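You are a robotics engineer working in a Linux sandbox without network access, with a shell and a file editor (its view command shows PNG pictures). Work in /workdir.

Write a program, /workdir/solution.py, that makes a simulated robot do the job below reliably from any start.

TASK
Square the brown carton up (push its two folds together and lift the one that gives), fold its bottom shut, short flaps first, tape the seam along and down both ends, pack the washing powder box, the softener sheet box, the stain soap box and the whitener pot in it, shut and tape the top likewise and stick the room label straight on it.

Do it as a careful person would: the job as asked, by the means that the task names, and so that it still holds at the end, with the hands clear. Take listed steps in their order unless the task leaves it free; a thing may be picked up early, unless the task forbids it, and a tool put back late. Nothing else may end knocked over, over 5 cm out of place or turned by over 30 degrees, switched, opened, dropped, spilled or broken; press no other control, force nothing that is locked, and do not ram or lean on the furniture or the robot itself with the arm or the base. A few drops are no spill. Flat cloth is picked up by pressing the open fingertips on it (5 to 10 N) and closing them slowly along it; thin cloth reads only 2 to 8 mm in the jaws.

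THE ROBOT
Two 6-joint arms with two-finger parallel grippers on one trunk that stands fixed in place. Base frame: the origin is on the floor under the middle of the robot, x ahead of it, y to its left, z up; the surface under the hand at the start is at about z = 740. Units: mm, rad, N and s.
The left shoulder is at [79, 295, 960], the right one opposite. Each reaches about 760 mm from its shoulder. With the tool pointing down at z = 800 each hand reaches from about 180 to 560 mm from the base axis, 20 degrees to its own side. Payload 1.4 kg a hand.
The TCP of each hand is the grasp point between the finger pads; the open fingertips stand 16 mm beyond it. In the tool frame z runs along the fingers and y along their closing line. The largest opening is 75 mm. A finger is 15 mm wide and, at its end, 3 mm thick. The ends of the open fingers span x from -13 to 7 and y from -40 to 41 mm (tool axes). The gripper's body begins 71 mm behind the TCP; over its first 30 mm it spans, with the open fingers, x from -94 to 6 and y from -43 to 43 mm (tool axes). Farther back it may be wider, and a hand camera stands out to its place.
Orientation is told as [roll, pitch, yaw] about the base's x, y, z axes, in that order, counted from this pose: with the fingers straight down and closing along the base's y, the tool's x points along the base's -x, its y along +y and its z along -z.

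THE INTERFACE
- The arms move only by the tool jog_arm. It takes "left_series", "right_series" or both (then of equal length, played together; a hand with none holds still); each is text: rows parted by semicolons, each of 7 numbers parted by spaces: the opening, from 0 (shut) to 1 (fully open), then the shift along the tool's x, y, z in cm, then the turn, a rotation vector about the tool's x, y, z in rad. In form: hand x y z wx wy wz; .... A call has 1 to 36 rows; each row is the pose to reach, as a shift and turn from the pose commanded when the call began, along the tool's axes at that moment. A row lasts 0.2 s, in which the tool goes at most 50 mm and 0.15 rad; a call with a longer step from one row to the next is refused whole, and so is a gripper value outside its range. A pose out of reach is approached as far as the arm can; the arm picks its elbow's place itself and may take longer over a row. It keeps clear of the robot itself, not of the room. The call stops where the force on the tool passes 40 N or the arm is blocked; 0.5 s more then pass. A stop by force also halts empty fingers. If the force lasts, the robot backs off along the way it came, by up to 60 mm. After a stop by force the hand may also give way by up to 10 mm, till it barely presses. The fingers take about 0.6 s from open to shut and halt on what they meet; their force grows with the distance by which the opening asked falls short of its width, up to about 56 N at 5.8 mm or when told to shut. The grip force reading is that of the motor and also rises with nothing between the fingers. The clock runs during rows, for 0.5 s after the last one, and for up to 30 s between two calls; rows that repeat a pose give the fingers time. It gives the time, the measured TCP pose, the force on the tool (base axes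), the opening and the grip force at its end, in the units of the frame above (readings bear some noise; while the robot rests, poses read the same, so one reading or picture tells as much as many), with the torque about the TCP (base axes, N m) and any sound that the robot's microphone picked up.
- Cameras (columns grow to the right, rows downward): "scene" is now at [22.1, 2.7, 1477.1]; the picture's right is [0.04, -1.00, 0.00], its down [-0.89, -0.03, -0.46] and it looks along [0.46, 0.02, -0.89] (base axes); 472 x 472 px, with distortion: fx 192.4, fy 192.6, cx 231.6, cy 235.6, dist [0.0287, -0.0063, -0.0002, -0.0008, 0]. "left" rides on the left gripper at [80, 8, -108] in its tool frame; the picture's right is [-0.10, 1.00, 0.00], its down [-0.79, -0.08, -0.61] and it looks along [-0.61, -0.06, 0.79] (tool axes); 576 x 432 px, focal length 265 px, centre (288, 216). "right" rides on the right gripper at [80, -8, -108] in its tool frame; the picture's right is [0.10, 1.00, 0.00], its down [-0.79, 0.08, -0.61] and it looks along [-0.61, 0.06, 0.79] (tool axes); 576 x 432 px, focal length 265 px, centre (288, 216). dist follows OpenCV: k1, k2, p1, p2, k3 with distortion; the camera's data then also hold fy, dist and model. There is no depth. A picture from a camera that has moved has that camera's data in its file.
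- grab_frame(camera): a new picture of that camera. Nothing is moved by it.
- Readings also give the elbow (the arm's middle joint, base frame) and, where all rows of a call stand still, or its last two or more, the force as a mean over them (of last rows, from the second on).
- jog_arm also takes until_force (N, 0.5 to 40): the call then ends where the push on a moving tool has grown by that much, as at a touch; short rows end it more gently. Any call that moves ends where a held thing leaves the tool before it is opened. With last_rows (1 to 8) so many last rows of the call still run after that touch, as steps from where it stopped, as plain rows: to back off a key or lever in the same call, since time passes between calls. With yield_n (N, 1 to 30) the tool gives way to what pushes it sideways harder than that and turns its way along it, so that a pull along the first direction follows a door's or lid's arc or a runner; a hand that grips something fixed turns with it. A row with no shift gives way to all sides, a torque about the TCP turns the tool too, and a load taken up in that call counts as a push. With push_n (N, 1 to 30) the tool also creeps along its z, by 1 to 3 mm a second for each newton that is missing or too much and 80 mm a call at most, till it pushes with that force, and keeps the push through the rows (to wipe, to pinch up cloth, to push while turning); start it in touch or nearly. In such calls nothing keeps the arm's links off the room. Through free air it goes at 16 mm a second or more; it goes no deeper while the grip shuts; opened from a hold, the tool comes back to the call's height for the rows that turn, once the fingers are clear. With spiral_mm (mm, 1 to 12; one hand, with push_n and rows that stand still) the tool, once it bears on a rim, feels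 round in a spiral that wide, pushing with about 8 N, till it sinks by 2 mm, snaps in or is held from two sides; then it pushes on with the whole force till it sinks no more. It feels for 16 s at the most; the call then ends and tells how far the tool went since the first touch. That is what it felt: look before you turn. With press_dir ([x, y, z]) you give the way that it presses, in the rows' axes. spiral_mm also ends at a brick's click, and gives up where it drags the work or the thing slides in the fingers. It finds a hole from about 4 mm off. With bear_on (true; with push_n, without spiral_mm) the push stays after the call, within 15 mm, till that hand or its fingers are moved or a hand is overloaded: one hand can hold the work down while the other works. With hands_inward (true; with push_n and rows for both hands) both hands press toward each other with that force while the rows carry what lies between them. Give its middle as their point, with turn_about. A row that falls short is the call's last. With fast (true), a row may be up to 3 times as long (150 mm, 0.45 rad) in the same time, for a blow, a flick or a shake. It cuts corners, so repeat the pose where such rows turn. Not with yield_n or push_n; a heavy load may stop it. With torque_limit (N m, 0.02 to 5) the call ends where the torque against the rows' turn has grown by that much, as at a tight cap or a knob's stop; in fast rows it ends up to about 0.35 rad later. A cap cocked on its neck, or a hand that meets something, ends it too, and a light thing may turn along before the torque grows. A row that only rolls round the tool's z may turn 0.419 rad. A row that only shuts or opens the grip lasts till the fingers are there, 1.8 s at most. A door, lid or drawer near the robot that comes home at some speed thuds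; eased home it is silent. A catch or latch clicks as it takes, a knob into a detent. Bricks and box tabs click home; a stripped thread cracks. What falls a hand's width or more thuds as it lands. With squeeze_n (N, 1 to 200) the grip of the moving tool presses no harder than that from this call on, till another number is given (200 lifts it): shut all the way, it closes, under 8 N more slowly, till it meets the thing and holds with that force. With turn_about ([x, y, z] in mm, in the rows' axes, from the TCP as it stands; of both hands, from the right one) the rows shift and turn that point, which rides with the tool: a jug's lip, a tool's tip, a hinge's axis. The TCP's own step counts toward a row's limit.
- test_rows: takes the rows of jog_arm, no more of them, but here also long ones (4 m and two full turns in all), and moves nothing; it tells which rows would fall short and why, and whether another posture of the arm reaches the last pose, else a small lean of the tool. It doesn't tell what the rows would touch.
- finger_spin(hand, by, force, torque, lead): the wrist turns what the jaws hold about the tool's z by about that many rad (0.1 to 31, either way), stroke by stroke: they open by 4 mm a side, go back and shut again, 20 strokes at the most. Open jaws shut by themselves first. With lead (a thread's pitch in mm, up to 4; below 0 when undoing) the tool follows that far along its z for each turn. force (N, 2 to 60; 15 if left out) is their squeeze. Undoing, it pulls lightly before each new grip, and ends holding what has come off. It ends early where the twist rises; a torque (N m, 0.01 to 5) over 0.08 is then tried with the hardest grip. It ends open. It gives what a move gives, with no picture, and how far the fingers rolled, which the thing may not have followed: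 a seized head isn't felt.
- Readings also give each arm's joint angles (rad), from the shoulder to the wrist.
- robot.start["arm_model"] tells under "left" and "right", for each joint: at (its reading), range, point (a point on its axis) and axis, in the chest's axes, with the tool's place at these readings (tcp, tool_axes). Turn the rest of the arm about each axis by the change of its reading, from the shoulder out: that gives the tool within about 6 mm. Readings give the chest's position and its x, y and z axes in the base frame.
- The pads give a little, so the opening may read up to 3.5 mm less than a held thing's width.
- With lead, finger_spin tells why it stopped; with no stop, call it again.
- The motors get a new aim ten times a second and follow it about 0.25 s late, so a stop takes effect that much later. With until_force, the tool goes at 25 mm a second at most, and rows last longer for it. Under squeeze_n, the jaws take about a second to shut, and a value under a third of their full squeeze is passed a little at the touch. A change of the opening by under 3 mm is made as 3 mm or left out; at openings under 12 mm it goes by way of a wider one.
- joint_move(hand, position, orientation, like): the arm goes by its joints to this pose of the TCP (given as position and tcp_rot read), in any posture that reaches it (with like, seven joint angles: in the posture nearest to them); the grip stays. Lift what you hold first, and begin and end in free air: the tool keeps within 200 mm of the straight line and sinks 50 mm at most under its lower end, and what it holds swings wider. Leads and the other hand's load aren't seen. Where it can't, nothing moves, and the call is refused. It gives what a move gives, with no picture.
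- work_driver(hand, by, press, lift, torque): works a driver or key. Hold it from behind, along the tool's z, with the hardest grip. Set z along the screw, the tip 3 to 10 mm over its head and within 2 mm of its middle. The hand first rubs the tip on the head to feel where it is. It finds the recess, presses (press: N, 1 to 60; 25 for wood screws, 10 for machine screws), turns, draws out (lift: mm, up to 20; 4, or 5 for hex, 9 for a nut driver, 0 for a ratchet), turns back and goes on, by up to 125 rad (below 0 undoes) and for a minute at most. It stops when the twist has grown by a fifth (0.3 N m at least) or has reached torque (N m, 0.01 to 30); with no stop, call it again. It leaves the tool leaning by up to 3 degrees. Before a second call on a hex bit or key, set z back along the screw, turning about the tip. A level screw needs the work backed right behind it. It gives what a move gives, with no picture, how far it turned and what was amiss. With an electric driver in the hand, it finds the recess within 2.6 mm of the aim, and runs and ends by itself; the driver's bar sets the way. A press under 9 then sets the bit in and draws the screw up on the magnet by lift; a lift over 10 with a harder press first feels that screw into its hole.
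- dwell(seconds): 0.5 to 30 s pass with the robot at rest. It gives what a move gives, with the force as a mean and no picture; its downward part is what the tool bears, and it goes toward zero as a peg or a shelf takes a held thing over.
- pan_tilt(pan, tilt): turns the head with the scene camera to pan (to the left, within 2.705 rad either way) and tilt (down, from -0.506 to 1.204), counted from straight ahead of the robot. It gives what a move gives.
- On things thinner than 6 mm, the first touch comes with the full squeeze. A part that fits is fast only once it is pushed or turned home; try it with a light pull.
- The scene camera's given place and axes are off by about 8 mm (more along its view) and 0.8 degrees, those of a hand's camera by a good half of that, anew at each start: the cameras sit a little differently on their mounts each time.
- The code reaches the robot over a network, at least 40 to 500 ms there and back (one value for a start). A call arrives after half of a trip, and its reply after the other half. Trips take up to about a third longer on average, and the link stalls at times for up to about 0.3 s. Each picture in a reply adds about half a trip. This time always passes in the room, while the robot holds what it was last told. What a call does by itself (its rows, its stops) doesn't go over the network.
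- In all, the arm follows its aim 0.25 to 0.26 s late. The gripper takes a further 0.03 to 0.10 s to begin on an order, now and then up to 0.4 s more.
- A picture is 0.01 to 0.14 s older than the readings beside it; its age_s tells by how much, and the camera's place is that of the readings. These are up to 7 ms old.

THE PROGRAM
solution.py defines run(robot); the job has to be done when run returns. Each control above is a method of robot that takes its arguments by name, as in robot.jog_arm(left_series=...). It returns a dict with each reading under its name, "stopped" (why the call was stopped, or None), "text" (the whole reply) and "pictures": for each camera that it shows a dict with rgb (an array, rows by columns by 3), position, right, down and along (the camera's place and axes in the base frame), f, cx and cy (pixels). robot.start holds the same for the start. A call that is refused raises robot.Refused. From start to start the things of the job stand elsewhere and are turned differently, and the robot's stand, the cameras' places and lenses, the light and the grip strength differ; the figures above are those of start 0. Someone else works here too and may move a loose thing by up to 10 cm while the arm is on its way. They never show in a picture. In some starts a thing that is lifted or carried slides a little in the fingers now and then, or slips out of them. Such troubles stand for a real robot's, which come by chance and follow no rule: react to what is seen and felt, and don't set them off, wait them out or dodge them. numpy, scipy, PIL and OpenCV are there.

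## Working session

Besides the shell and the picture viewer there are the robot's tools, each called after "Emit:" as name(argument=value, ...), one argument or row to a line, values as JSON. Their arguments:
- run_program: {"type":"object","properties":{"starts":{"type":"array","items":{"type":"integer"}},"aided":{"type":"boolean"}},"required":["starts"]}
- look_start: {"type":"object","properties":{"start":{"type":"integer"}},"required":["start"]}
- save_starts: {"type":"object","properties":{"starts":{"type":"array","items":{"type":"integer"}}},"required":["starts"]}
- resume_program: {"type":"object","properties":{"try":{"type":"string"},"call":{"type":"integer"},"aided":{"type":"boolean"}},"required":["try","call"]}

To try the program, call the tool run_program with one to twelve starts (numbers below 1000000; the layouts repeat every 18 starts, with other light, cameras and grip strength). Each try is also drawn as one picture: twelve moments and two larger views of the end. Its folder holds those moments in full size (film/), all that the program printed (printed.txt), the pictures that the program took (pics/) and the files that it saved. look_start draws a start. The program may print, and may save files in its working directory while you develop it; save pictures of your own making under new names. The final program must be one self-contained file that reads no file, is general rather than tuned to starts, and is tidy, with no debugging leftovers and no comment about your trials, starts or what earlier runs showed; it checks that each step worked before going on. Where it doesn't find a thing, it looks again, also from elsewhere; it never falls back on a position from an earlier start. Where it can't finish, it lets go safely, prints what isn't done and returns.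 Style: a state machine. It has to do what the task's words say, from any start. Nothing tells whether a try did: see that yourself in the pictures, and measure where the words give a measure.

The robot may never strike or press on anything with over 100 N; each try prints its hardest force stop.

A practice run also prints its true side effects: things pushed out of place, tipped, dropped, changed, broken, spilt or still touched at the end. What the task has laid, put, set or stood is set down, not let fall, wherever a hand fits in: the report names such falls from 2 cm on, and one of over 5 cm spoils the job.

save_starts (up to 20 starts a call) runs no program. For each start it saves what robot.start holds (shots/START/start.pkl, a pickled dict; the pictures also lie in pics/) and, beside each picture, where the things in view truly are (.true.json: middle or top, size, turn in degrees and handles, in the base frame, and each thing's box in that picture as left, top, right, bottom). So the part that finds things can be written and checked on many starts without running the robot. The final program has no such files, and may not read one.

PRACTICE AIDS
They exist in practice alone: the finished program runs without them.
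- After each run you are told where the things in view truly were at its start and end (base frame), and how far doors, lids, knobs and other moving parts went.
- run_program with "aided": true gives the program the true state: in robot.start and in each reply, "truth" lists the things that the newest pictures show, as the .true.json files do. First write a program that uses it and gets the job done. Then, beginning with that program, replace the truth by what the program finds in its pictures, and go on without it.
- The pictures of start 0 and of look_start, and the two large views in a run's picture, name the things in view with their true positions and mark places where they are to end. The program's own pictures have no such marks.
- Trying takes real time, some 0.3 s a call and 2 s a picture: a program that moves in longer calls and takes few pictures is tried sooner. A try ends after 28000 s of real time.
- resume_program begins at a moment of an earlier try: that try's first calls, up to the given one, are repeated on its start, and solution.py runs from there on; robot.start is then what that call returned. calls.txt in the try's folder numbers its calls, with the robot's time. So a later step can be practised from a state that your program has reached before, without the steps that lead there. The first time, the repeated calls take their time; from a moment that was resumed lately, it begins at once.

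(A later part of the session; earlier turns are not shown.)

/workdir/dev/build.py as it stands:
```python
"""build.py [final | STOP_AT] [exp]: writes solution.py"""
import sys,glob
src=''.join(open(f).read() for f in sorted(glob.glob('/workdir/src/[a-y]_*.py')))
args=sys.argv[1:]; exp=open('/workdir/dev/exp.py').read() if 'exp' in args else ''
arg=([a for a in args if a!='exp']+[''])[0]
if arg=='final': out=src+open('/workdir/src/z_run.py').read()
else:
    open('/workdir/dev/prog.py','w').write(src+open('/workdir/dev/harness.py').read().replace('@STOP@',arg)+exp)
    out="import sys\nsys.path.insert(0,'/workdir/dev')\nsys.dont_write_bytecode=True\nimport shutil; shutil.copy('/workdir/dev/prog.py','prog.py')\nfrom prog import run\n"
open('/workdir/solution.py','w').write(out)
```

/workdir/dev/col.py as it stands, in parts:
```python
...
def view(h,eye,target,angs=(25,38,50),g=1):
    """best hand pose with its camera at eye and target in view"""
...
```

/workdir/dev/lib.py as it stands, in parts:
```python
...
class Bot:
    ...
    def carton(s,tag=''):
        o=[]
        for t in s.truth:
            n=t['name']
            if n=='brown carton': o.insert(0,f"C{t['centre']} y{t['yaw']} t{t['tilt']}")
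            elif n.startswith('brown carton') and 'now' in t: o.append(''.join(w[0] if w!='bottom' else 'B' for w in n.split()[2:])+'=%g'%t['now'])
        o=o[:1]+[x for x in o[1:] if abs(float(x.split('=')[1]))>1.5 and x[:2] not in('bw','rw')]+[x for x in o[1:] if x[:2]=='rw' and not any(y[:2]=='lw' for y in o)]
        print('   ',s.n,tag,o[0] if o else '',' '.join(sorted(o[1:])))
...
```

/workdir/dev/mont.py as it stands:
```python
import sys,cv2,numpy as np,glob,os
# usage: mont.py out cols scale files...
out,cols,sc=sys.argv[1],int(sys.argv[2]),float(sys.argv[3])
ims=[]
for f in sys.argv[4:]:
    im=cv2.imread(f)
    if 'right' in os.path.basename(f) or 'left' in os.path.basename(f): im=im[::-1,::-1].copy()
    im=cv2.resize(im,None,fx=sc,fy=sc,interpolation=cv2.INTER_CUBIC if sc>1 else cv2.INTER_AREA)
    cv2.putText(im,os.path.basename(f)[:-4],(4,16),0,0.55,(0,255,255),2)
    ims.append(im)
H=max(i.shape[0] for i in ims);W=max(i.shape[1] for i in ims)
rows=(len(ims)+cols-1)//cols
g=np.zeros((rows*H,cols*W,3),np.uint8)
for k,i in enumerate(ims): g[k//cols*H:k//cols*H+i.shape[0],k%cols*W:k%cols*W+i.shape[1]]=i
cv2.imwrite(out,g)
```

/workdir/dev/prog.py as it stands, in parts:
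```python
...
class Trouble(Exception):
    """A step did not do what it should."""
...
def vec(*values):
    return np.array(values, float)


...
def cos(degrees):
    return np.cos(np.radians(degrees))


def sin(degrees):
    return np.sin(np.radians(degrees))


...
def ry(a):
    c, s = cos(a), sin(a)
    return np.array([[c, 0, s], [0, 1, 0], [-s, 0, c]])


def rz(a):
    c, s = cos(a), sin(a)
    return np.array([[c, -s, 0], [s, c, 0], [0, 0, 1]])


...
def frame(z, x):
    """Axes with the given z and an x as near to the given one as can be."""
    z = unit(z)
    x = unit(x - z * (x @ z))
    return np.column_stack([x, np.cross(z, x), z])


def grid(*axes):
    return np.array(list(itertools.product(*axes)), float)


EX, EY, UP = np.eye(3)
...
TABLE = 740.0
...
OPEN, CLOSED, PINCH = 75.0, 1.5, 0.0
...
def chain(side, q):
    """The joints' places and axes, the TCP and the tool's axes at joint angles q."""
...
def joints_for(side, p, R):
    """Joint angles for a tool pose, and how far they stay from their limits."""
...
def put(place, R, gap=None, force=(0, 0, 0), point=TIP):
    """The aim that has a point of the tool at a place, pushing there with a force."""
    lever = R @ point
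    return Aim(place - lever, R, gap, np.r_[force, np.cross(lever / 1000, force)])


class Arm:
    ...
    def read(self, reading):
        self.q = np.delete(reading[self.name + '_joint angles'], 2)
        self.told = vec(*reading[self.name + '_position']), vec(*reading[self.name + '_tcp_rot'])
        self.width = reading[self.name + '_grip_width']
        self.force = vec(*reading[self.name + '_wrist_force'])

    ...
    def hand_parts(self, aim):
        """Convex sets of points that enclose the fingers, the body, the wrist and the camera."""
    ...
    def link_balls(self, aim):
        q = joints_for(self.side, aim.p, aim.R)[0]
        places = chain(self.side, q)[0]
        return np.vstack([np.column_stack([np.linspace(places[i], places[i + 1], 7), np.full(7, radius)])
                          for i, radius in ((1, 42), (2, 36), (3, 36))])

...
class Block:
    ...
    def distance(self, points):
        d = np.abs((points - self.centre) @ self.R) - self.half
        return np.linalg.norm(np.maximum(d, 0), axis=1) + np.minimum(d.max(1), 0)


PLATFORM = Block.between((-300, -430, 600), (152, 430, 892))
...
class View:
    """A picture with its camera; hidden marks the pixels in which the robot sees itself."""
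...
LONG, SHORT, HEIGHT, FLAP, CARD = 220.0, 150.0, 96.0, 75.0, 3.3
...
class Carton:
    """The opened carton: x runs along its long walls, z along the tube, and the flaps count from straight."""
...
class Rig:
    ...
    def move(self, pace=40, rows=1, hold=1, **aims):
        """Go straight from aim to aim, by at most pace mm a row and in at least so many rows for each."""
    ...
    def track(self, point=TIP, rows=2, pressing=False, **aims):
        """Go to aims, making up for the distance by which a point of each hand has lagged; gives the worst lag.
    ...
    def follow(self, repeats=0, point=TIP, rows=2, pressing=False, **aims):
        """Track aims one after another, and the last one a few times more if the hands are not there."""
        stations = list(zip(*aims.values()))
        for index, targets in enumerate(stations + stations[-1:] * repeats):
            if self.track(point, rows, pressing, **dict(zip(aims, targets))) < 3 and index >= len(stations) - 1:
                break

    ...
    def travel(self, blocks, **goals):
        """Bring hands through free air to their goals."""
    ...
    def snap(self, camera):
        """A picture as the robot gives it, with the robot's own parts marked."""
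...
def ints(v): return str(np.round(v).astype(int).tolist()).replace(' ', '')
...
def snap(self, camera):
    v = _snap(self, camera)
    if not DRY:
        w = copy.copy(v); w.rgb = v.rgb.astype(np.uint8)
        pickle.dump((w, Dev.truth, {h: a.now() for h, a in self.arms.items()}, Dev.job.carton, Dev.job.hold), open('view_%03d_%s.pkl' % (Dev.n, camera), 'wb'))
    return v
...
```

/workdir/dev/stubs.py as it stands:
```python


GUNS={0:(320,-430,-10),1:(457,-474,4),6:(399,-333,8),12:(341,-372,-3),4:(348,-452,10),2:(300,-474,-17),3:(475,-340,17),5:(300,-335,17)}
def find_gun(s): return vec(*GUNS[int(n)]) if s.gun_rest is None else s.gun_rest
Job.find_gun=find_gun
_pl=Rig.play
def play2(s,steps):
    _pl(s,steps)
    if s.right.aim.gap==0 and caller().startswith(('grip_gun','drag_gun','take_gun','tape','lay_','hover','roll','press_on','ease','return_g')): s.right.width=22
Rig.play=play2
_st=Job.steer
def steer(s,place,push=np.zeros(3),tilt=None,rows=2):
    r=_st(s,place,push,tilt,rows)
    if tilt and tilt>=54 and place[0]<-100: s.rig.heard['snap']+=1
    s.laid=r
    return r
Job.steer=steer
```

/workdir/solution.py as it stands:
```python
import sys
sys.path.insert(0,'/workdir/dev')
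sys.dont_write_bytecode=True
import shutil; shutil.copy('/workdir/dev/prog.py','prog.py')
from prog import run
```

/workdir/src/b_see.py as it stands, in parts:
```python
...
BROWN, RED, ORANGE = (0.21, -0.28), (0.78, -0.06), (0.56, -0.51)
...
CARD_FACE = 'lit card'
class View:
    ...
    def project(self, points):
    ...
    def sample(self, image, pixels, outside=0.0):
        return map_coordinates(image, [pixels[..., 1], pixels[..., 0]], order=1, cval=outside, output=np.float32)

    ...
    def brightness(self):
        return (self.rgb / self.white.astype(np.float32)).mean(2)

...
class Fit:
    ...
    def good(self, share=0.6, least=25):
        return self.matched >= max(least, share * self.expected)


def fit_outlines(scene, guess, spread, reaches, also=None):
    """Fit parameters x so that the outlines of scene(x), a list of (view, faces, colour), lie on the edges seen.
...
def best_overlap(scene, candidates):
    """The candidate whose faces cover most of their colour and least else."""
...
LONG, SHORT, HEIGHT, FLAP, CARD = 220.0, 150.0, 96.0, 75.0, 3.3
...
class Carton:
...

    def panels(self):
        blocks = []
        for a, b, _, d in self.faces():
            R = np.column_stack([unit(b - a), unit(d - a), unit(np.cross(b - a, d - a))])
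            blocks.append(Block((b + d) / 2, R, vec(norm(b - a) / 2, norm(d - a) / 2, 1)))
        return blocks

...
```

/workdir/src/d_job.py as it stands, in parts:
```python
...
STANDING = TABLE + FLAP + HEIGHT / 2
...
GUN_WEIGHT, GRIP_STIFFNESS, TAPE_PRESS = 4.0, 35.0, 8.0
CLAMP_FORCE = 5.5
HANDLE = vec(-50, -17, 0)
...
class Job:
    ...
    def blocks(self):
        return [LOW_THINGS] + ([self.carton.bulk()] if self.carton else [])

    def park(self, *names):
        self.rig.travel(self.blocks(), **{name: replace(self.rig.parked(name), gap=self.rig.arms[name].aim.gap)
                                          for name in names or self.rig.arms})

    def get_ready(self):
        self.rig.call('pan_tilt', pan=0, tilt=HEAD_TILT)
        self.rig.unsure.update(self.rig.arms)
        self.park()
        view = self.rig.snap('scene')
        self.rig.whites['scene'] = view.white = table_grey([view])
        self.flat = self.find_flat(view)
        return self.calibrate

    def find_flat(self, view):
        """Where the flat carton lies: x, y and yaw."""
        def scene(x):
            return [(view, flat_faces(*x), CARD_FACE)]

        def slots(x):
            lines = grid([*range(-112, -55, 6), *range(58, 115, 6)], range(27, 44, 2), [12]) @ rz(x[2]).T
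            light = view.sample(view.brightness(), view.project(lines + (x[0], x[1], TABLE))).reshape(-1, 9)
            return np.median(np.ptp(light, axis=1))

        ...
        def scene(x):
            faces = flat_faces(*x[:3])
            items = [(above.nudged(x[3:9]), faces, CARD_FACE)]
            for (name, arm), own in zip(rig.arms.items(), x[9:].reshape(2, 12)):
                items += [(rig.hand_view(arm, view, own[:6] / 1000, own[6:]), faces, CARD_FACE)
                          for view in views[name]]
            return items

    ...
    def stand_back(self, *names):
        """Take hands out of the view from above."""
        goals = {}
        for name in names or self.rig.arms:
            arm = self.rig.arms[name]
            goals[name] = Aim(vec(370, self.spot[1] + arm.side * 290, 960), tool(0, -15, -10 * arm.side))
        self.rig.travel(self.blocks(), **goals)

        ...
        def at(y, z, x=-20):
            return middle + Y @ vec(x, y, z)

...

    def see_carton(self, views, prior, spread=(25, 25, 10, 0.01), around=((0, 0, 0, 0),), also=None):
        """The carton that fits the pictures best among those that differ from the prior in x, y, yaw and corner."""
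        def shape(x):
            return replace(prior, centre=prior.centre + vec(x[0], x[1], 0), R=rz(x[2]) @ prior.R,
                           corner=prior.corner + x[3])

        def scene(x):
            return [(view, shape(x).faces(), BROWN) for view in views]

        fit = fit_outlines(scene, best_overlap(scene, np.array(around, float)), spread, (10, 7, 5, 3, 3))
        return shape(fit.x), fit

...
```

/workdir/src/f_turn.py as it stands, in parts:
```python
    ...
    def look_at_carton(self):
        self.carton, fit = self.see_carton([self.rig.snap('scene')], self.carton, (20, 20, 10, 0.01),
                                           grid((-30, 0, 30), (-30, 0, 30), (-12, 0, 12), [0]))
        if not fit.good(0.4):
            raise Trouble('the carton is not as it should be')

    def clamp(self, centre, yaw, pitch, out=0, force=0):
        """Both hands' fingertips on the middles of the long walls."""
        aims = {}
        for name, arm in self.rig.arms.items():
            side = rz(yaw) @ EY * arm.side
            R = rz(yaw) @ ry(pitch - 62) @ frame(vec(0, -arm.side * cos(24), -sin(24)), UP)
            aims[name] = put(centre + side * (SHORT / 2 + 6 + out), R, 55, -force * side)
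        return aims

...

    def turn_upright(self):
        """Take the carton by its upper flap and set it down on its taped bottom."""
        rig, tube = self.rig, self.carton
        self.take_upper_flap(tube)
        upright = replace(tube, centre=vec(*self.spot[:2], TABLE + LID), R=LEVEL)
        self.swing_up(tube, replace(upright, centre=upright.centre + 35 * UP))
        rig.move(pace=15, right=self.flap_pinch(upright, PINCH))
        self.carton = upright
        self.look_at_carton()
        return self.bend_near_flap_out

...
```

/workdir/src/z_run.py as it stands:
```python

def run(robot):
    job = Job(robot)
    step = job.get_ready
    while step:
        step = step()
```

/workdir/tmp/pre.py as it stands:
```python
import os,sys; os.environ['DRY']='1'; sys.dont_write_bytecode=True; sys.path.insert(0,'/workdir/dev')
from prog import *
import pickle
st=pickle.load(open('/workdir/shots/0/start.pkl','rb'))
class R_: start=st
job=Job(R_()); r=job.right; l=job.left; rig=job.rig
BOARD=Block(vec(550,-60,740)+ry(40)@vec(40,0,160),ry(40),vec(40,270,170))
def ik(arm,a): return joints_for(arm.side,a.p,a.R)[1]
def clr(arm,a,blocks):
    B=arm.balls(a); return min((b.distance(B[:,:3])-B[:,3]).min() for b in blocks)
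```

```bash
cd /workdir && python - <<'E'
s=open('src/f_turn.py').read()
i=s.index("    def clamp("); j=s.index("    def turn_upright")
s=s[:i]+'''    def clamp(self, place, yaw, out=0, force=0, roll=0):
        """The shut fingers of both hands on the long walls. They only hold there if they are nearly level."""
        aims = {}
        for name, arm in self.rig.arms.items():
            side = rz(yaw) @ EY * arm.side
            R = rz(yaw) @ ry(-64) @ frame(vec(0, -arm.side * cos(24), -sin(24)), UP) @ rz(roll * arm.side)
            aims[name] = put(place + side * (SHORT / 2 + 6 + out), R, CLOSED, -force * side)
        return aims

    def tip_over(self):
        """Lift the carton's near end between both hands, and roll it over its far flap onto its far end."""
        rig = self.rig
        self.park('right')
        self.look_at_carton()
        axle, yaw = vec(-75, 0, -8), self.carton.yaw
        start, edge = self.carton.at(*axle), vec(LONG / 2 + CARD, 0, TABLE - STANDING)
        goal = vec(*self.spot[:2], TABLE + edge[0])
        foot = goal + ry(90) @ edge

        def rolled(angle, lift):
            return self.clamp(foot + ry(angle) @ (axle - edge) + lift * UP, -3, 0, CLAMP_FORCE)

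        rig.travel(self.blocks(), **self.clamp(start + 70 * UP, yaw, 60, roll=45))
        rig.move(hold=0, **self.clamp(start, yaw, 30, roll=45))
        rig.follow(1, **{name: [aim] for name, aim in self.clamp(start, yaw, 10, roll=45).items()})
        for aims in (*(self.clamp(start + rise * UP, yaw, 0, CLAMP_FORCE, 45 - rise / 3) for rise in (0, 25, 55, 85, 115)),
                     rolled(58, 14), rolled(50, 6), *(rolled(angle, -5) for angle in (54, 63, 72, 81, 90))):
            rig.track(rows=4, pressing=True, **aims)
        end = foot + ry(90) @ (axle - edge)
        rig.move(rows=4, hold=0, **self.clamp(end, -3, 5))
        rig.move(rows=3, hold=0, **self.clamp(end + 10 * UP, -3, 70))
        self.carton = Carton(goal, rz(-3) @ ry(-90), lower=(90, 90, 90, 90))
        self.stand_back()
        self.look_at_carton()
        return self.turn_upright

'''+s[j:]
open('src/f_turn.py','w').write(s)
s=open('src/d_job.py').read()
s=s.replace("CLAMP_FORCE = 5.5","CLAMP_FORCE = 4.0")
open('src/d_job.py','w').write(s)
E
python dev/build.py && FROM=tip_over python dev/dry2.py 4 2>&1 | tail -30 | cut -c1-200
```

```text
    plan take_uppe:1169 ['right'] spare -2
    tip_over:1587 l ik 0.03@1/2 [0.27, 0.61, 2.76, -1.5, 0.67, 0.97]
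    tip_over:1590 l ik 0.02@3/4 [0.31, 0.62, 2.74, -1.51, 0.71, 0.99]
    tip_over:1590 l ik 0.05@0/4 [0.3, 0.58, 2.75, -1.48, 0.7, 1.03]
    tip_over:1590 l ik 0.05@3/4 [0.39, -0.1, 3.0, -1.06, 0.73, 1.79]; r ik -0.06@3/4 [0.01, -0.45, 3.11, -0.7, 0.48, 1.63]
    tip_over:1590 l ik 0.06@0/4 [0.38, -0.07, 2.99, -1.09, 0.73, 1.78]; r ik -0.05@0/4 [0.01, -0.39, 3.11, -0.75, 0.48, 1.63]
    tip_over:1590 r ik -0.00@0/4 [0.01, -0.17, 3.05, -0.91, 0.48, 1.63]
    plan bend_near:1613 ['left'] spare -0
    bend_near:1613 l ik 0.05@20/22 [0.83, 0.66, 1.01, 1.49, 1.4, -0.74]
get_ready@0 calibrate@5 place_flat@39 open_carton@48 stand_up@74 square_up@81 fold_short_flaps@91 fold_long_flaps@124 take_gun@137 tape_far_end@155 tape_seam@174 tape_near_end@200 lay_gun_down@217 tip
```

```bash
cd /workdir && sed -i 's/ry(-64) @ frame/ry(-60) @ frame/; s/vec(-75, 0, -8)/vec(-72, 0, -4)/; s/goal = vec(\*self.spot\[:2\], TABLE + edge\[0\])/goal = vec(430, self.spot[1], TABLE + edge[0])/' src/f_turn.py && python dev/build.py && FROM=tip_over python dev/dry2.py 4 2>&1 | tail -30 | cut -c1-200
```

```text
    plan take_uppe:1169 ['right'] spare -2
    plan bend_near:1613 ['left'] spare -0
    bend_near:1613 l ik 0.05@20/22 [0.83, 0.66, 1.01, 1.49, 1.4, -0.74]
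get_ready@0 calibrate@5 place_flat@39 open_carton@48 stand_up@74 square_up@81 fold_short_flaps@91 fold_long_flaps@124 take_gun@137 tape_far_end@155 tape_seam@174 tape_near_end@200 lay_gun_down@217 tip
```

Emit:
resume_program(
  try="090_start4",
  call=238,
  aided=true,
)

```text
start 4: the program ran to its end; ended at 481 s after 24 calls; force stops 0; side effects: none; picture: runs/095_start4/film.png
truly, at the start (base frame, mm): brown carton middle [338.0, -48.0, 742.0], turned -110.0 degrees; washing powder box middle [328.0, 229.0, 760.0], turned 9.0 degrees; brown carton inside top [299.0, -34.0, 818.0], turned -110.0 degrees; softener sheet box middle [315.0, 313.0, 757.0], turned 9.0 degrees; stain soap box middle [259.0, 397.0, 757.0], turned 9.0 degrees; whitener pot middle [344.0, 410.0, 764.0], turned 9.0 degrees; room label middle [580.0, -457.0, 815.0], turned -79.0 degrees; brown carton left wall middle [350.0, -15.0, 748.0], turned to 2.0 degrees (shut 90.0, open 0.0); brown carton back wall middle [287.0, -189.0, 751.0], turned to 178.0 degrees (shut 90.0, open 0.0); brown carton front bottom flap middle [257.0, -19.0, 742.0], turned to 0.0 degrees (shut 90.0, open 0.0); brown carton left bottom flap middle [273.0, 13.0, 748.0], turned to 0.0 degrees (shut 90.0, open 0.0); brown carton front top flap middle [419.0, -78.0, 742.0], turned to 0.0 degrees (shut 90.0, open 0.0); brown carton left top flap middle [428.0, -43.0, 748.0], turned to 0.0 degrees (shut 90.0, open 0.0); brown carton back bottom flap middle [206.0, -160.0, 751.0], turned to 0.0 degrees (shut 90.0, open 0.0); brown carton back top flap middle [368.0, -219.0, 751.0], turned to 0.0 degrees (shut 90.0, open 0.0); goods tray middle [315.0, 316.0, 746.0], turned 9.0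 degrees
truly, at the end (base frame, mm): brown carton middle [437.0, 34.0, 854.0], turned -99.0 degrees; washing powder box middle [328.0, 229.0, 760.0], turned 9.0 degrees; softener sheet box middle [315.0, 313.0, 757.0], turned 9.0 degrees; stain soap box middle [259.0, 397.0, 757.0], turned 9.0 degrees; whitener pot middle [344.0, 410.0, 764.0], turned 9.0 degrees; room label middle [580.0, -457.0, 815.0], turned -79.0 degrees; red tape gun middle [345.0, -448.0, 769.0], turned 47.0 degrees; brown carton front top flap middle [352.0, 46.0, 854.0], turned to 0.3 degrees (shut 90.0, open 0.0); goods tray middle [315.0, 316.0, 746.0], turned 9.0 degrees; brown carton back wall middle [414.0, -118.0, 853.0], turned to 91.0 degrees (shut 90.0, open 0.0); brown carton back top flap middle [329.0, -104.0, 853.0], turned to 1.2 degrees (shut 90.0, open 0.0); brown carton right top flap middle [344.0, -32.0, 965.0], turned to 1.1 degrees (shut 90.0, open 0.0); brown carton back bottom flap middle [467.0, -88.0, 854.0], turned to 90.3 degrees (shut 90.0, open 0.0); brown carton right wall middle [425.0, -44.0, 965.0], turned to 89.0 degrees (shut 90.0, open 0.0); brown carton front bottom flap middle [479.0, -11.0, 853.0], turned to 90.3 degrees (shut 90.0, open 0.0); label feeder middle [606.0, -452.0, 777.0], turned -79.0 degrees
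truly, parts that move: brown carton left wall turns from 90 (shut) to 0 (open) degrees: 2 at the start, 2 to 2 on the way, 2 at the end; brown carton back wall turns from 90 (shut) to 0 (open) degrees: 178 at the start, 91 to 178 on the way, 91 at the end; brown carton front bottom flap turns from 90 (shut) to 0 (open) degrees: 0 at the start, 0 to 90.3 on the way, 90.3 at the end; brown carton left bottom flap turns from 90 (shut) to 0 (open) degrees: 0 at the start, 0 to 0 on the way, 0 at the end; brown carton front top flap turns from 90 (shut) to 0 (open) degrees: 0 at the start, 0 to 0.3 on the way, 0.3 at the end; brown carton left top flap turns from 90 (shut) to 0 (open) degrees: 0 at the start, 0 to 0 on the way, 0 at the end; brown carton back bottom flap turns from 90 (shut) to 0 (open) degrees: 0 at the start, 0 to 90.4 on the way, 90.3 at the end; brown carton back top flap turns from 90 (shut) to 0 (open) degrees: 0 at the start, 0 to 1.2 on the way, 1.2 at the end
resume 090_start4/ck_238_tip_over.sig 0.0
TROUBLE 262 tip_over the carton is not as it should be mid(425,-42,853) y-99 t91 bBf=90 fBf=90 lw=89
tip_over@238 end@262 clock 481 real 59 mid(425,-42,853) y-99 t91 bBf=90 fBf=90 lw=89
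```

```bash
cd /workdir && R=$(ls -d runs/* | tail -1); sed -n '/== 238/,$p' $R/log.txt | grep -v "^ *#" | sed 's/tip_over:[0-9]* //; s/bBf=90 fBf=90//; s/rBf=9.//' | cut -c1-150
```

```text
== 238 tip_over clock 0
   fit see_carto:1156 [-0.1 -0.2 -0.1 -0. ] 55 / 96 mid(397,-56,864) y177 t90  lw=89 
   seen [398.1 -50.7 863. ] yaw -5.3 corner 88.0 [90, 90, 90, 90]
241 l[339,97,927] e[-1,1,-2] r1 w1 F5 r[313,-186,926] e[-1,-2,-3] r1 w1 F6 mid(397,-56,864) y177 t90  lw=89 
242 l[327,68,851] e[-10,1,-8] r4 w1 F3 r[303,-157,863] e[-13,-2,4] r5 w1 F6 mid(397,-56,864) y177 t90  lw=89 
243 l[334,46,859] e[-1,-1,0] r1 w1 F7 r[314,-139,868] e[-4,-4,9] r1 w1 F5 mid(397,-56,864) y177 t90  lw=89 
244 l[334,46,857] e[-1,-1,-2] r1 w1 F5 r[321,-137,864] e[0,-4,10] r1 w1 F7 mid(397,-56,864) y177 t90  lw=89 
245 l[335,39,859] e[0,1,-1] r1 w1 F9 r[323,-127,862] e[3,-6,11] r0 w1 F9 mid(401,-54,864) y177 t90  lw=89 
246 l[335,38,882] e[0,1,-4] r1 w1 F7 r[314,-125,882] e[-3,-4,9] r0 w1 F5 mid(396,-58,877) y173 t91  lw=89 
247 l[335,39,912] e[1,2,-4] r1 w1 F7 r[320,-125,915] e[0,-4,10] r1 w1 F5 mid(396,-55,893) y175 t91  lw=89 
248 l[335,39,944] e[1,2,-4] r1 w1 F7 r[319,-125,944] e[0,-4,9] r0 w1 F6 mid(387,-54,906) y175 t93  lw=89 
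249 l[334,39,974] e[0,2,-4] r1 w1 F6 r[318,-125,973] e[-1,-4,9] r0 w1 F5 mid(335,-48,899) y-175 t92  lw=89 
250 l[313,47,974] e[-1,1,-4] r1 w1 F7 r[306,-118,972] e[-1,-6,7] r1 w1 F8 mid(313,-38,897) y-154 t93  lw=89 
251 l[284,48,964] e[0,1,-4] r1 w1 F9 r[277,-117,969] e[1,-5,13] r0 w1 F8 mid(290,-41,892) y173 t90  lw=89 
252 l[299,48,952] e[0,1,-7] r2 w1 F7 r[288,-117,951] e[-2,-5,6] r2 w1 F7 mid(302,-38,876) y-170 t93  lw=89 
253 l[336,48,956] e[2,1,-3] r1 w1 F8 r[324,-116,952] e[-2,-4,6] r1 w1 F6 mid(338,-37,879) y-161 t94  lw=89 
254 l[367,48,949] e[1,1,-4] r1 w1 F7 r[356,-116,945] e[-4,-4,3] r2 w1 F7 mid(369,-38,872) y-161 t93  lw=89 
255 l[399,48,936] e[1,1,-5] r1 w1 F8 r[391,-117,937] e[-3,-5,5] r2 w1 F7 mid(400,-41,862) y-169 t92  lw=89 
256 l[429,48,927] e[0,1,2] r1 w1 F9 r[424,-117,928] e[-1,-4,13] r1 w1 F8 mid(426,-42,854) y-93 t91  lw=89 
257 l[430,51,924] e[-1,0,-1] r0 w1 F5 r[421,-125,931] e[0,-4,5] r1 w1 F7 mid(425,-42,853) y-99 t91  lw=89 
258 l[438,117,933] e[4,1,-2] r1 w1 F5 r[424,-191,941] e[5,-6,6] r1 w1 F5 mid(425,-42,853) y-99 t91  lw=89 
259 stand_bac:1053 joint_move  
260 stand_bac:1053 joint_move  
   fit see_carto:1156 [-8.3 -3.5 -5.6  0. ] 30 / 78 mid(425,-42,853) y-99 t91  lw=89
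   seen [421.7 -38.5 853.3] yaw -8.6 corner 90.0 [0, 0, 0, 0]
TROUBLE the carton is not as it should be
```

```bash
cd /workdir && R=runs/095_start4; sed -n '/== 238/,$p' $R/log.txt | grep "^ *#" | cut -c1-260 | head -5; python dev/mont.py tmp/m.jpg 2 1.2 $R/fit_*.jpg; sed -n '1,/^LONG, SHORT/p' src/b_see.py
```

```text
  # 240 ['taken']
  # 242 ["right hand out of reach, approached as far as the arm can: row 2 (row 2: the arm would meet the robot's body; short by 11.0 mm and 0.0 rad)"]
  # 262 ['taken']

# ---------------------------------------------------------------- pictures

# Colours are log(red / green) and log(blue / green), counted from the table's grey.
BROWN, RED, ORANGE = (0.21, -0.28), (0.78, -0.06), (0.56, -0.51)
BLUE, PINK, YELLOW, GREEN = (-0.4, 0.5), (0.45, 0.25), (0.17, -1.3), (-0.75, -0.52)
CARD_FACE = 'lit card'


class View:
    """A picture with its camera; hidden marks the pixels in which the robot sees itself."""

    def __init__(self, picture):
        self.rgb = picture['rgb'].astype(np.float32)
        self.position = vec(*picture['position'])
        self.axes = np.column_stack([picture['right'], picture['down'], picture['along']])
        self.focal = vec(picture['f'], picture.get('fy', picture['f']))
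        self.middle = vec(picture['cx'], picture['cy'])
        self.dist = vec(*picture.get('dist', np.zeros(5)))
        self.hidden = np.zeros(self.rgb.shape[:2], np.uint8)
        self.white = np.full(3, 150.0)
        self.shares = {}

    def posed(self, position, axes):
        view = copy.copy(self)
        view.position, view.axes = position, axes
        return view

    def nudged(self, by):
        """With the camera shifted (mm) and turned (mrad) along its own axes."""
        return self.posed(self.position + self.axes @ by[:3], self.axes @ from_rotvec(by[3:] / 1000))

    def depth(self, points):
        return (points - self.position) @ self.axes[:, 2]

    def project(self, points):
        local = (np.atleast_2d(points) - self.position) @ self.axes
        x, y = (local[:, :2] / np.maximum(local[:, 2:], 5)).T
        if self.dist.any():
            k1, k2, p1, p2, _ = self.dist
            r2 = np.minimum(x * x + y * y, 4)
            gain = 1 + k1 * r2 + k2 * r2 * r2
            x, y = (x * gain + 2 * p1 * x * y + p2 * (r2 + 2 * x * x),
                    y * gain + p1 * (r2 + 2 * y * y) + 2 * p2 * x * y)
        return self.middle + self.focal * np.column_stack([x, y])

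    def on_level(self, pixels, z):
        """Where the rays through these pixels meet the height z."""
        flat = ((np.atleast_2d(pixels) - self.middle) / self.focal).reshape(-1, 1, 2)
        flat = cv2.undistortPoints(flat, np.eye(3), self.dist).reshape(-1, 2)
        rays = np.column_stack([flat, np.ones(len(flat))]) @ self.axes.T
        return self.position + rays * (z - self.position[2]) / np.minimum(rays[:, 2:], -1e-3)

    def paint(self, faces):
        mask = np.zeros(self.hidden.shape, np.uint8)
        for face in faces:
            cv2.fillConvexPoly(mask, np.round(self.project(face) * 8).astype(np.int32), 1, shift=3)
        return mask

    def hide(self, solids, margin):
        for points in solids:
            points = points[self.depth(points) > 15]
            if len(points) > 2:
                cv2.fillConvexPoly(self.hidden, cv2.convexHull(self.project(points).astype(np.int32)), 1)
        self.hidden = cv2.dilate(self.hidden, np.ones((2 * margin + 1,) * 2, np.uint8))

    def sample(self, image, pixels, outside=0.0):
        return map_coordinates(image, [pixels[..., 1], pixels[..., 0]], order=1, cval=outside, output=np.float32)

    def sees(self, points):
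        return (self.sample(self.hidden, self.project(points), 1) < 0.01) & (self.depth(points) > 15)

    def table_colours(self):
        points = grid(range(230, 700, 10), range(-450, 450, 10), [TABLE])
        pixels = self.project(points[self.sees(points)]).astype(int)
        return self.rgb[pixels[:, 1], pixels[:, 0]]

    def chroma(self):
        logs = np.log(self.rgb / self.white.astype(np.float32) + 0.05)
        return logs[..., ::2] - logs[..., 1:2]

    def brightness(self):
        return (self.rgb / self.white.astype(np.float32)).mean(2)

    def share(self, colour):
        """How much of a colour each pixel has, from 0 to about 1."""
        if colour not in self.shares:
            if colour == CARD_FACE:
                share = self.share(BROWN) * np.minimum(self.brightness(), 1)
            else:
                chroma, strength = self.chroma(), norm(colour)
                along = chroma @ vec(*colour) / strength
                across = np.abs(chroma @ vec(-colour[1], colour[0])) / strength
                share = np.clip(along / strength, 0, 1) * np.clip(2 - across / (0.04 + 0.25 * np.abs(along)), 0, 1)
                if colour == BROWN:
                    share *= np.clip(6.5 - 3 * along / strength, 0, 1)
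            self.shares[colour] = share.astype(np.float32)
        return self.shares[colour]

    def patches(self, colour, z, least):
        """The patches of a colour that cover at least so many mm2 at height z, as points on that level."""
        mask = ((self.share(colour) > 0.6) & (self.hidden == 0)).astype(np.uint8)
        count, labels, stats, _ = cv2.connectedComponentsWithStats(mask, connectivity=4)
        found = []
        for label in np.nonzero(stats[1:, cv2.CC_STAT_AREA] >= 12)[0] + 1:
            points = self.on_level(np.argwhere(labels == label)[:, ::-1].astype(float), z)
            middle = points.mean(0)
            area = cv2.contourArea(cv2.convexHull(points[:, :2].astype(np.float32)))
            if area >= least and 120 < middle[0] < 800 and abs(middle[1]) < 650:
                found.append((area, points))
        return [points for _, points in sorted(found, key=lambda item: -item[0])]


def table_grey(views):
    """The colour that the bare table has in these pictures of one camera."""
    colours = np.vstack([view.table_colours() for view in views])
    colours = colours[(colours.mean(1) > 80) & (colours.mean(1) < 225)]
    chroma = np.log(colours[:, ::2] + 1) - np.log(colours[:, 1:2] + 1)
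    centre = vec(-0.06, 0.03)
    for radius in (0.2, 0.15, 0.08, 0.05, 0.04):
        near = np.linalg.norm(chroma - centre, axis=1) < radius
        centre = chroma[near].mean(0)
    return np.median(colours[near], axis=0)


class Edges:
    """Points on the outline of some faces, each paired with the nearest edge of a colour in the picture."""

    def __init__(self, view, faces, colour, reach):
        corners = view.project(np.vstack(faces))
        spots, first = [], 0
        for face in faces:
            for i in range(len(face)):
                a, b = first + i, first + (i + 1) % len(face)
                count = int(np.clip(norm(corners[b] - corners[a]) / 6, 1, 20))
                spots += [(a, b, (k + 0.5) / count) for k in range(count)]
            first += len(face)
        a, b, t = np.array(spots).T
        self.a, self.b, self.t = a.astype(int), b.astype(int), t[:, None]
        pixels = self.pixels(view, faces)
        normal = (corners[self.b] - corners[self.a])[:, ::-1] * (1, -1)
        normal /= np.linalg.norm(normal, axis=1, keepdims=True) + 1e-9
        painted = view.paint(faces)
        ahead, behind = (view.sample(painted, pixels + s * normal, 1) for s in (2, -2))
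        normal *= np.sign(behind - ahead)[:, None]
        keep = (np.minimum(ahead, behind) < 0.05) & (np.maximum(ahead, behind) > 0.5)
        keep &= view.sample(view.hidden, pixels, 1) < 0.01
        self.expected = int(keep.sum())

        steps = np.arange(-reach - 2, reach + 2.1, 0.5)
        lines = pixels[:, None] + steps[:, None] * normal[:, None]
        fall = -2 * gaussian_filter1d(view.sample(view.share(colour), lines), 2, axis=1, order=1)
        fall[view.sample(view.hidden, lines + 2 * normal[:, None], 1) > 0.01] = 0
        best = 3 + (fall * np.exp(-0.5 * (steps / reach) ** 2))[:, 3:-3].argmax(1)
        before, peak, after = (fall[np.arange(len(best)), best + k] for k in (-1, 0, 1))
        keep &= (peak > 0.07) & (peak >= before) & (peak >= after) & (before * after > 0)
        offset = steps[best] + 0.25 * (before - after) / np.minimum(before - 2 * peak + after, -1e-9)
        self.a, self.b, self.t, self.normal = self.a[keep], self.b[keep], self.t[keep], normal[keep]
        self.found = (pixels + offset[:, None] * normal)[keep]

    def pixels(self, view, faces):
        corners = np.vstack(faces)
        return view.project(corners[self.a] * (1 - self.t) + corners[self.b] * self.t)

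    def misses(self, view, faces):
        return ((self.pixels(view, faces) - self.found) * self.normal).sum(1)


@dataclass
class Fit:
    x: np.ndarray
    matched: int
    expected: int

    def good(self, share=0.6, least=25):
        return self.matched >= max(least, share * self.expected)


def fit_outlines(scene, guess, spread, reaches, also=None):
    """Fit parameters x so that the outlines of scene(x), a list of (view, faces, colour), lie on the edges seen.

    spread is how far x may be from the guess, reaches are the search widths (px) of the rounds, and also(x)
    may give further misses.
    """
    guess, spread = np.asarray(guess, float), np.asarray(spread, float)
    x = guess.copy()
    for reach in reaches:
        edges = [Edges(*item, reach) for item in scene(x)]

        def misses(values):
            parts = [e.misses(view, faces) for e, (view, faces, _) in zip(edges, scene(values))]
            return np.concatenate(parts + ([also(values)] if also else []))

        now = misses(x)
        slopes = np.column_stack([(misses(x + step) - now) * 100 for step in np.diag(spread) / 100])
        step, noise = np.zeros(len(x)), max(1.2, reach / 4)
        for _ in range(6):
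            weights = 1 / (1 + ((now + slopes @ step) / noise) ** 2) / noise ** 2
            step = -np.linalg.solve(slopes.T @ (weights[:, None] * slopes) + np.eye(len(x)),
                                    slopes.T @ (weights * now) + (x - guess) / spread)
        x = x + step * spread
    return Fit(x, int((np.abs(misses(x)) < 1.6).sum()), sum(e.expected for e in edges))


def best_overlap(scene, candidates):
    """The candidate whose faces cover most of their colour and least else."""
    def gain(x):
        total = 0.0
        for view, faces, colour in scene(x):
            inside = (view.paint(faces) > view.hidden)
            total += (view.share(colour)[inside] - 0.5).sum() / view.focal[0] ** 2
        return total
    return max(candidates, key=gain)


def fingertips(views):
    """The pixels of the two open fingertips, which stay dark in all pictures of one hand's camera."""
    brightest = np.max([view.rgb.mean(2) for view in views], axis=0)
    tips = []
    for left in (175, 321):
        window = brightest[150:225, left:left + 80]
        dark = window < (np.percentile(window, 70) + np.percentile(window, 4)) / 2
        labels = cv2.connectedComponents(dark.astype(np.uint8))[1]
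        rows, columns = np.nonzero(labels == np.bincount(labels[-1], dark[-1]).argmax())
        tips.append((left + columns[rows <= rows.min() + 3].mean(), 150 + rows.min()))
    return np.array(tips)


# ---------------------------------------------------------------- shapes

LONG, SHORT, HEIGHT, FLAP, CARD = 220.0, 150.0, 96.0, 75.0, 3.3
```

View /workdir/tmp/m.jpg

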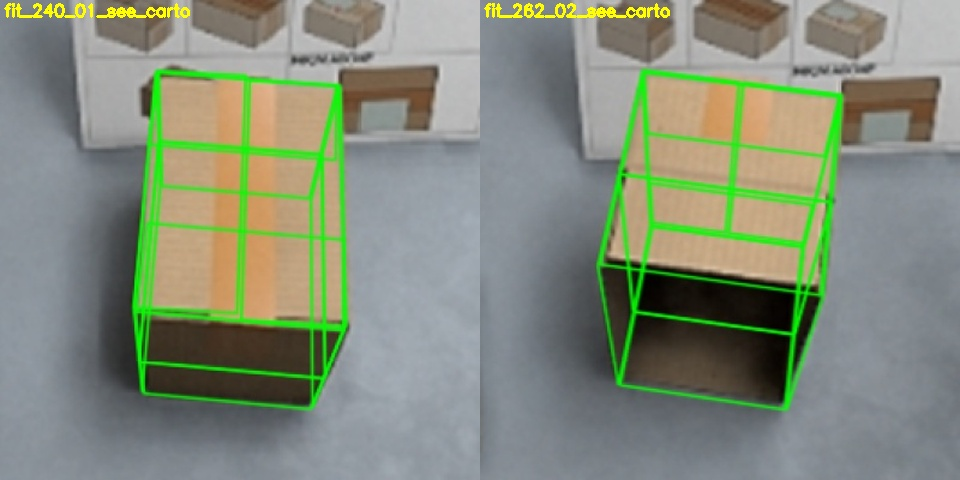

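```bash
cd /workdir && python dev/build.py >/dev/null; cat > tmp/s1.py <<'E'
exec(open('/workdir/tmp/pre.py').read())
for x,z,roll in ((326,860,45),(326,860,20),(326,860,0),(340,860,45),(326,880,45),(280,960,0)):
  for out in (30,0):
    o=[]
    for n,a in job.clamp(vec(x,-44,z),-5,out,0,roll).items():
        arm=rig.arms[n]; L=arm.link_balls(a); P=arm.hand_parts(a)
        o.append('%s ik %.2f links %s parts %s'%(n[0],ik(arm,a),[int(v) for v in (PLATFORM.distance(L[:,:3])-L[:,3]).reshape(3,7).min(1)],[int(PLATFORM.distance(p).min()) for p in P[2:]]))
    print(x,z,roll,out,*o, ints(chain(-1,joints_for(-1,a.p,a.R)[0])[0][3]))
E
python tmp/s1.py
```

```text
326 860 45 30 l ik 0.35 links [26, 83, 83] parts [139, 137, 43] r ik 0.21 links [26, 51, 51] parts [105, 84, 7] [216,-322,951]
326 860 45 0 l ik 0.27 links [26, 79, 79] parts [137, 134, 40] r ik 0.19 links [26, 42, 42] parts [107, 86, 10] [213,-301,942]
326 860 20 30 l ik 0.28 links [26, 77, 77] parts [138, 137, 39] r ik 0.23 links [26, 41, 41] parts [99, 83, 4] [217,-326,934]
326 860 20 0 l ik 0.19 links [26, 74, 74] parts [135, 134, 36] r ik 0.11 links [26, 32, 32] parts [102, 86, 7] [213,-304,924]
326 860 0 30 l ik 0.19 links [26, 69, 69] parts [125, 131, 52] r ik 0.22 links [26, 30, 30] parts [88, 77, 28] [212,-326,921]
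326 860 0 0 l ik 0.11 links [26, 66, 66] parts [122, 129, 49] r ik -0.00 links [26, 22, 22] parts [90, 80, 29] [207,-304,910]
340 860 45 30 l ik 0.40 links [26, 96, 96] parts [153, 151, 57] r ik 0.27 links [26, 61, 61] parts [118, 98, 21] [229,-323,950]
340 860 45 0 l ik 0.33 links [26, 92, 92] parts [150, 148, 54] r ik 0.25 links [26, 53, 53] parts [121, 100, 24] [227,-301,942]
326 880 45 30 l ik 0.40 links [26, 92, 92] parts [145, 140, 43] r ik 0.21 links [26, 65, 65] parts [109, 89, 7] [216,-322,971]
326 880 45 0 l ik 0.38 links [26, 88, 88] parts [142, 138, 40] r ik 0.19 links [26, 56, 56] parts [111, 92, 10] [213,-301,962]
280 960 0 30 l ik 0.23 links [26, 92, 92] parts [98, 117, 111] r ik 0.11 links [26, 98, 76] parts [71, 76, 106] [170,-324,1025]
280 960 0 0 l ik 0.23 links [26, 87, 87] parts [95, 115, 110] r ik 0.04 links [26, 82, 74] parts [72, 77, 106] [162,-304,1011]
```

```bash
cd /workdir && python - <<'E'
s=open('src/f_turn.py').read()
s=s.replace("def clamp(self, place, yaw, out=0, force=0, roll=0):","def clamp(self, place, yaw, out=0, force=0):").replace("rz(roll * arm.side)","rz(10 * arm.side)")
s=s.replace(", roll=45)",")").replace(", 45 - rise / 3) for rise in (0, 25, 55, 85, 115))",") for rise in (0, 30, 60, 80, 100))").replace("vec(-72, 0, -4)","vec(-55, 0, -2)")
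s=s.replace('''        self.look_at_carton()
        return self.turn_upright
''','''        view = self.look_at_carton()
        mouth, top = (self.carton.centre + grid(*axes) @ self.carton.R.T
                      for axes in (((65, 80), (-40, 0, 40), [HEIGHT / 2 + FLAP]), ([LONG / 2], (-50, 50), (0, 50, 100))))
        if view.light(mouth) > 0.6 * view.light(top):
            raise Trouble('the carton did not turn over')
        return self.turn_upright
''')
s=s.replace('''        self.carton, fit = self.see_carton([self.rig.snap('scene')], self.carton, (20, 20, 10, 0.01),
                                           grid((-30, 0, 30), (-30, 0, 30), (-12, 0, 12), [0]))
        if not fit.good(0.4):
            raise Trouble('the carton is not as it should be')
''','''        view = self.rig.snap('scene')
        carton, fit = self.see_carton([view], self.carton, (20, 20, 10, 0.01),
                                      grid((-30, 0, 30), (-30, 0, 30), (-12, 0, 12), [0]))
        if not fit.good(0.35):
            raise Trouble('the carton is not as it should be')
        self.carton = carton
        return view
''')
open('src/f_turn.py','w').write(s)
s=open('src/d_job.py').read()
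s=s.replace('''        def scene(x):
            return [(view, shape(x).faces(), BROWN) for view in views]

        fit = fit_outlines(scene, best_overlap(scene, np.array(around, float)), spread, (10, 7, 5, 3, 3))
''','''        def scene(x):
            faces, roof = shape(x).faces(), shape(x).roof()
            return [(view, faces, BROWN) for view in views] + [(view, roof, CARD_FACE) for view in views if roof]

        start = best_overlap(lambda x: scene(x)[:len(views)], np.array(around, float))
        fit = fit_outlines(scene, start, spread, (10, 7, 5, 3, 3))
''').replace("around=((0, 0, 0, 0),), also=None):","around=((0, 0, 0, 0),)):")
open('src/d_job.py','w').write(s)
s=open('src/b_see.py').read()
s=s.replace('''    def panels(self):''','''    def roof(self):
        """The level faces on top, which catch the light."""
        faces = self.faces()
        top = max(face[:, 2].max() for face in faces)
        return [face for face in faces if face[:, 2].min() > top - 28]

    def panels(self):''')
s=s.replace('''    def share(self, colour):''','''    def light(self, points):
        return float(np.median(self.sample(self.brightness(), self.project(points))))

    def share(self, colour):''')
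open('src/b_see.py','w').write(s)
E
python dev/build.py && FROM=tip_over python dev/dry2.py 4 2>&1 | tail -30 | cut -c1-200; cat dev/stubs.py
```

```text
    plan take_uppe:1180 ['right'] spare -2
TROUBLE 244 tip_over the carton did not turn over  
get_ready@0 calibrate@5 place_flat@39 open_carton@48 stand_up@74 square_up@81 fold_short_flaps@91 fold_long_flaps@124 take_gun@137 tape_far_end@155 tape_seam@174 tape_near_end@200 lay_gun_down@217 tip


GUNS={0:(320,-430,-10),1:(457,-474,4),6:(399,-333,8),12:(341,-372,-3),4:(348,-452,10),2:(300,-474,-17),3:(475,-340,17),5:(300,-335,17)}
def find_gun(s): return vec(*GUNS[int(n)]) if s.gun_rest is None else s.gun_rest
Job.find_gun=find_gun
_pl=Rig.play
def play2(s,steps):
    _pl(s,steps)
    if s.right.aim.gap==0 and caller().startswith(('grip_gun','drag_gun','take_gun','tape','lay_','hover','roll','press_on','ease','return_g')): s.right.width=22
Rig.play=play2
_st=Job.steer
def steer(s,place,push=np.zeros(3),tilt=None,rows=2):
    r=_st(s,place,push,tilt,rows)
    if tilt and tilt>=54 and place[0]<-100: s.rig.heard['snap']+=1
    s.laid=r
    return r
Job.steer=steer
```

```bash
cd /workdir && cat >> dev/stubs.py <<'E'
View.light=lambda s,p: float(p[:,2].min()>955)
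E
python dev/build.py && FROM=tip_over python dev/dry2.py 4 2>&1 | tail -30 | cut -c1-200; cat dev/lg.py
```

```text
    plan take_uppe:1180 ['right'] spare -2
    plan bend_near:1631 ['left'] spare -0
    bend_near:1631 l ik 0.05@20/22 [0.83, 0.66, 1.01, 1.49, 1.4, -0.74]
get_ready@0 calibrate@5 place_flat@39 open_carton@48 stand_up@74 square_up@81 fold_short_flaps@91 fold_long_flaps@124 take_gun@137 tape_far_end@155 tape_seam@174 tape_near_end@200 lay_gun_down@217 tip
"""lg.py RUN STEP [n lines] [skip]: compact log"""
import sys,re,glob
f=glob.glob('/workdir/runs/*%s/log.txt'%sys.argv[1])[-1]; L=open(f).read().split('\n')
i=[k for k,l in enumerate(L) if l.startswith('==') and sys.argv[2] in l]; i=i[0] if i else 0
n=int(sys.argv[3]) if len(sys.argv)>3 else 40; i+=int(sys.argv[4]) if len(sys.argv)>4 else 0
for l in L[i:i+n]:
    if "['taken']" in l: continue
    print(re.sub(r' r\d+ ',' ',re.sub(r'^(\d+) \w+:\d+',r'\1',l)).replace('mid','')[:230])
```

Emit:
resume_program(
  try="090_start4",
  call=238,
  aided=true,
)

```text
start 4: the program ran to its end; ended at 523 s after 44 calls; force stops 0; side effects: none; picture: runs/096_start4/film.png
truly, at the start (base frame, mm): brown carton middle [338.0, -48.0, 742.0], turned -110.0 degrees; washing powder box middle [328.0, 229.0, 760.0], turned 9.0 degrees; brown carton inside top [299.0, -34.0, 818.0], turned -110.0 degrees; softener sheet box middle [315.0, 313.0, 757.0], turned 9.0 degrees; stain soap box middle [259.0, 397.0, 757.0], turned 9.0 degrees; whitener pot middle [344.0, 410.0, 764.0], turned 9.0 degrees; room label middle [580.0, -457.0, 815.0], turned -79.0 degrees; brown carton left wall middle [350.0, -15.0, 748.0], turned to 2.0 degrees (shut 90.0, open 0.0); brown carton back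 wall middle [287.0, -189.0, 751.0], turned to 178.0 degrees (shut 90.0, open 0.0); brown carton front bottom flap middle [257.0, -19.0, 742.0], turned to 0.0 degrees (shut 90.0, open 0.0); brown carton left bottom flap middle [273.0, 13.0, 748.0], turned to 0.0 degrees (shut 90.0, open 0.0); brown carton front top flap middle [419.0, -78.0, 742.0], turned to 0.0 degrees (shut 90.0, open 0.0); brown carton left top flap middle [428.0, -43.0, 748.0], turned to 0.0 degrees (shut 90.0, open 0.0); brown carton back bottom flap middle [206.0, -160.0, 751.0], turned to 0.0 degrees (shut 90.0, open 0.0); brown carton back top flap middle [368.0, -219.0, 751.0], turned to 0.0 degrees (shut 90.0, open 0.0); goods tray middle [315.0, 316.0, 746.0], turned 9.0 degrees
truly, at the end (base frame, mm): brown carton middle [390.0, 42.0, 790.0], turned -2.0 degrees; washing powder box middle [328.0, 229.0, 760.0], turned 9.0 degrees; brown carton inside top [388.0, -35.0, 748.0], turned -2.0 degrees; softener sheet box middle [315.0, 313.0, 757.0], turned 9.0 degrees; stain soap box middle [259.0, 397.0, 757.0], turned 9.0 degrees; whitener pot middle [344.0, 410.0, 764.0], turned 9.0 degrees; room label middle [580.0, -457.0, 815.0], turned -79.0 degrees; red tape gun middle [345.0, -448.0, 769.0], turned 47.0 degrees; brown carton front top flap middle [390.0, 42.0, 876.0], turned to 0.3 degrees (shut 90.0, open 0.0); brown carton back top flap middle [388.0, -111.0, 876.0], turned to 0.9 degrees (shut 90.0, open 0.0); goods tray middle [315.0, 316.0, 746.0], turned 9.0 degrees; brown carton back wall middle [388.0, -112.0, 790.0], turned to 91.0 degrees (shut 90.0, open 0.0); brown carton right top flap middle [502.0, -38.0, 872.0], turned to -2.7 degrees (shut 90.0, open 0.0); brown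 carton left top flap middle [245.0, -31.0, 855.0], turned to -56.5 degrees (shut 90.0, open 0.0); brown carton front bottom flap middle [389.0, 4.0, 742.0], turned to 90.2 degrees (shut 90.0, open 0.0); label feeder middle [606.0, -452.0, 777.0], turned -79.0 degrees
truly, parts that move: brown carton left wall turns from 90 (shut) to 0 (open) degrees: 2 at the start, 2 to 89 on the way, 89 at the end; brown carton back wall turns from 90 (shut) to 0 (open) degrees: 178 at the start, 91 to 178 on the way, 91 at the end; brown carton front bottom flap turns from 90 (shut) to 0 (open) degrees: 0 at the start, 0 to 90.3 on the way, 90.2 at the end; brown carton left bottom flap turns from 90 (shut) to 0 (open) degrees: 0 at the start, 0 to 0 on the way, 0 at the end; brown carton front top flap turns from 90 (shut) to 0 (open) degrees: 0 at the start, 0 to 0.3 on the way, 0.3 at the end; brown carton left top flap turns from 90 (shut) to 0 (open) degrees: 0 at the start, -100.6 to 0.6 on the way, -56.5 at the end; brown carton back bottom flap turns from 90 (shut) to 0 (open) degrees: 0 at the start, 0 to 90.4 on the way, 90.3 at the end; brown carton back top flap turns from 90 (shut) to 0 (open) degrees: 0 at the start, 0 to 0.9 on the way, 0.9 at the end
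resume 090_start4/ck_238_tip_over.sig 0.0
tip_over@238 turn_upright@260 bend_near_flap_out@267 end@282 clock 523 real 139 mid(389,-35,790) y-2 t90 bBf=90 fBf=90 ltf=-56 lw=89 rtf=-2
```

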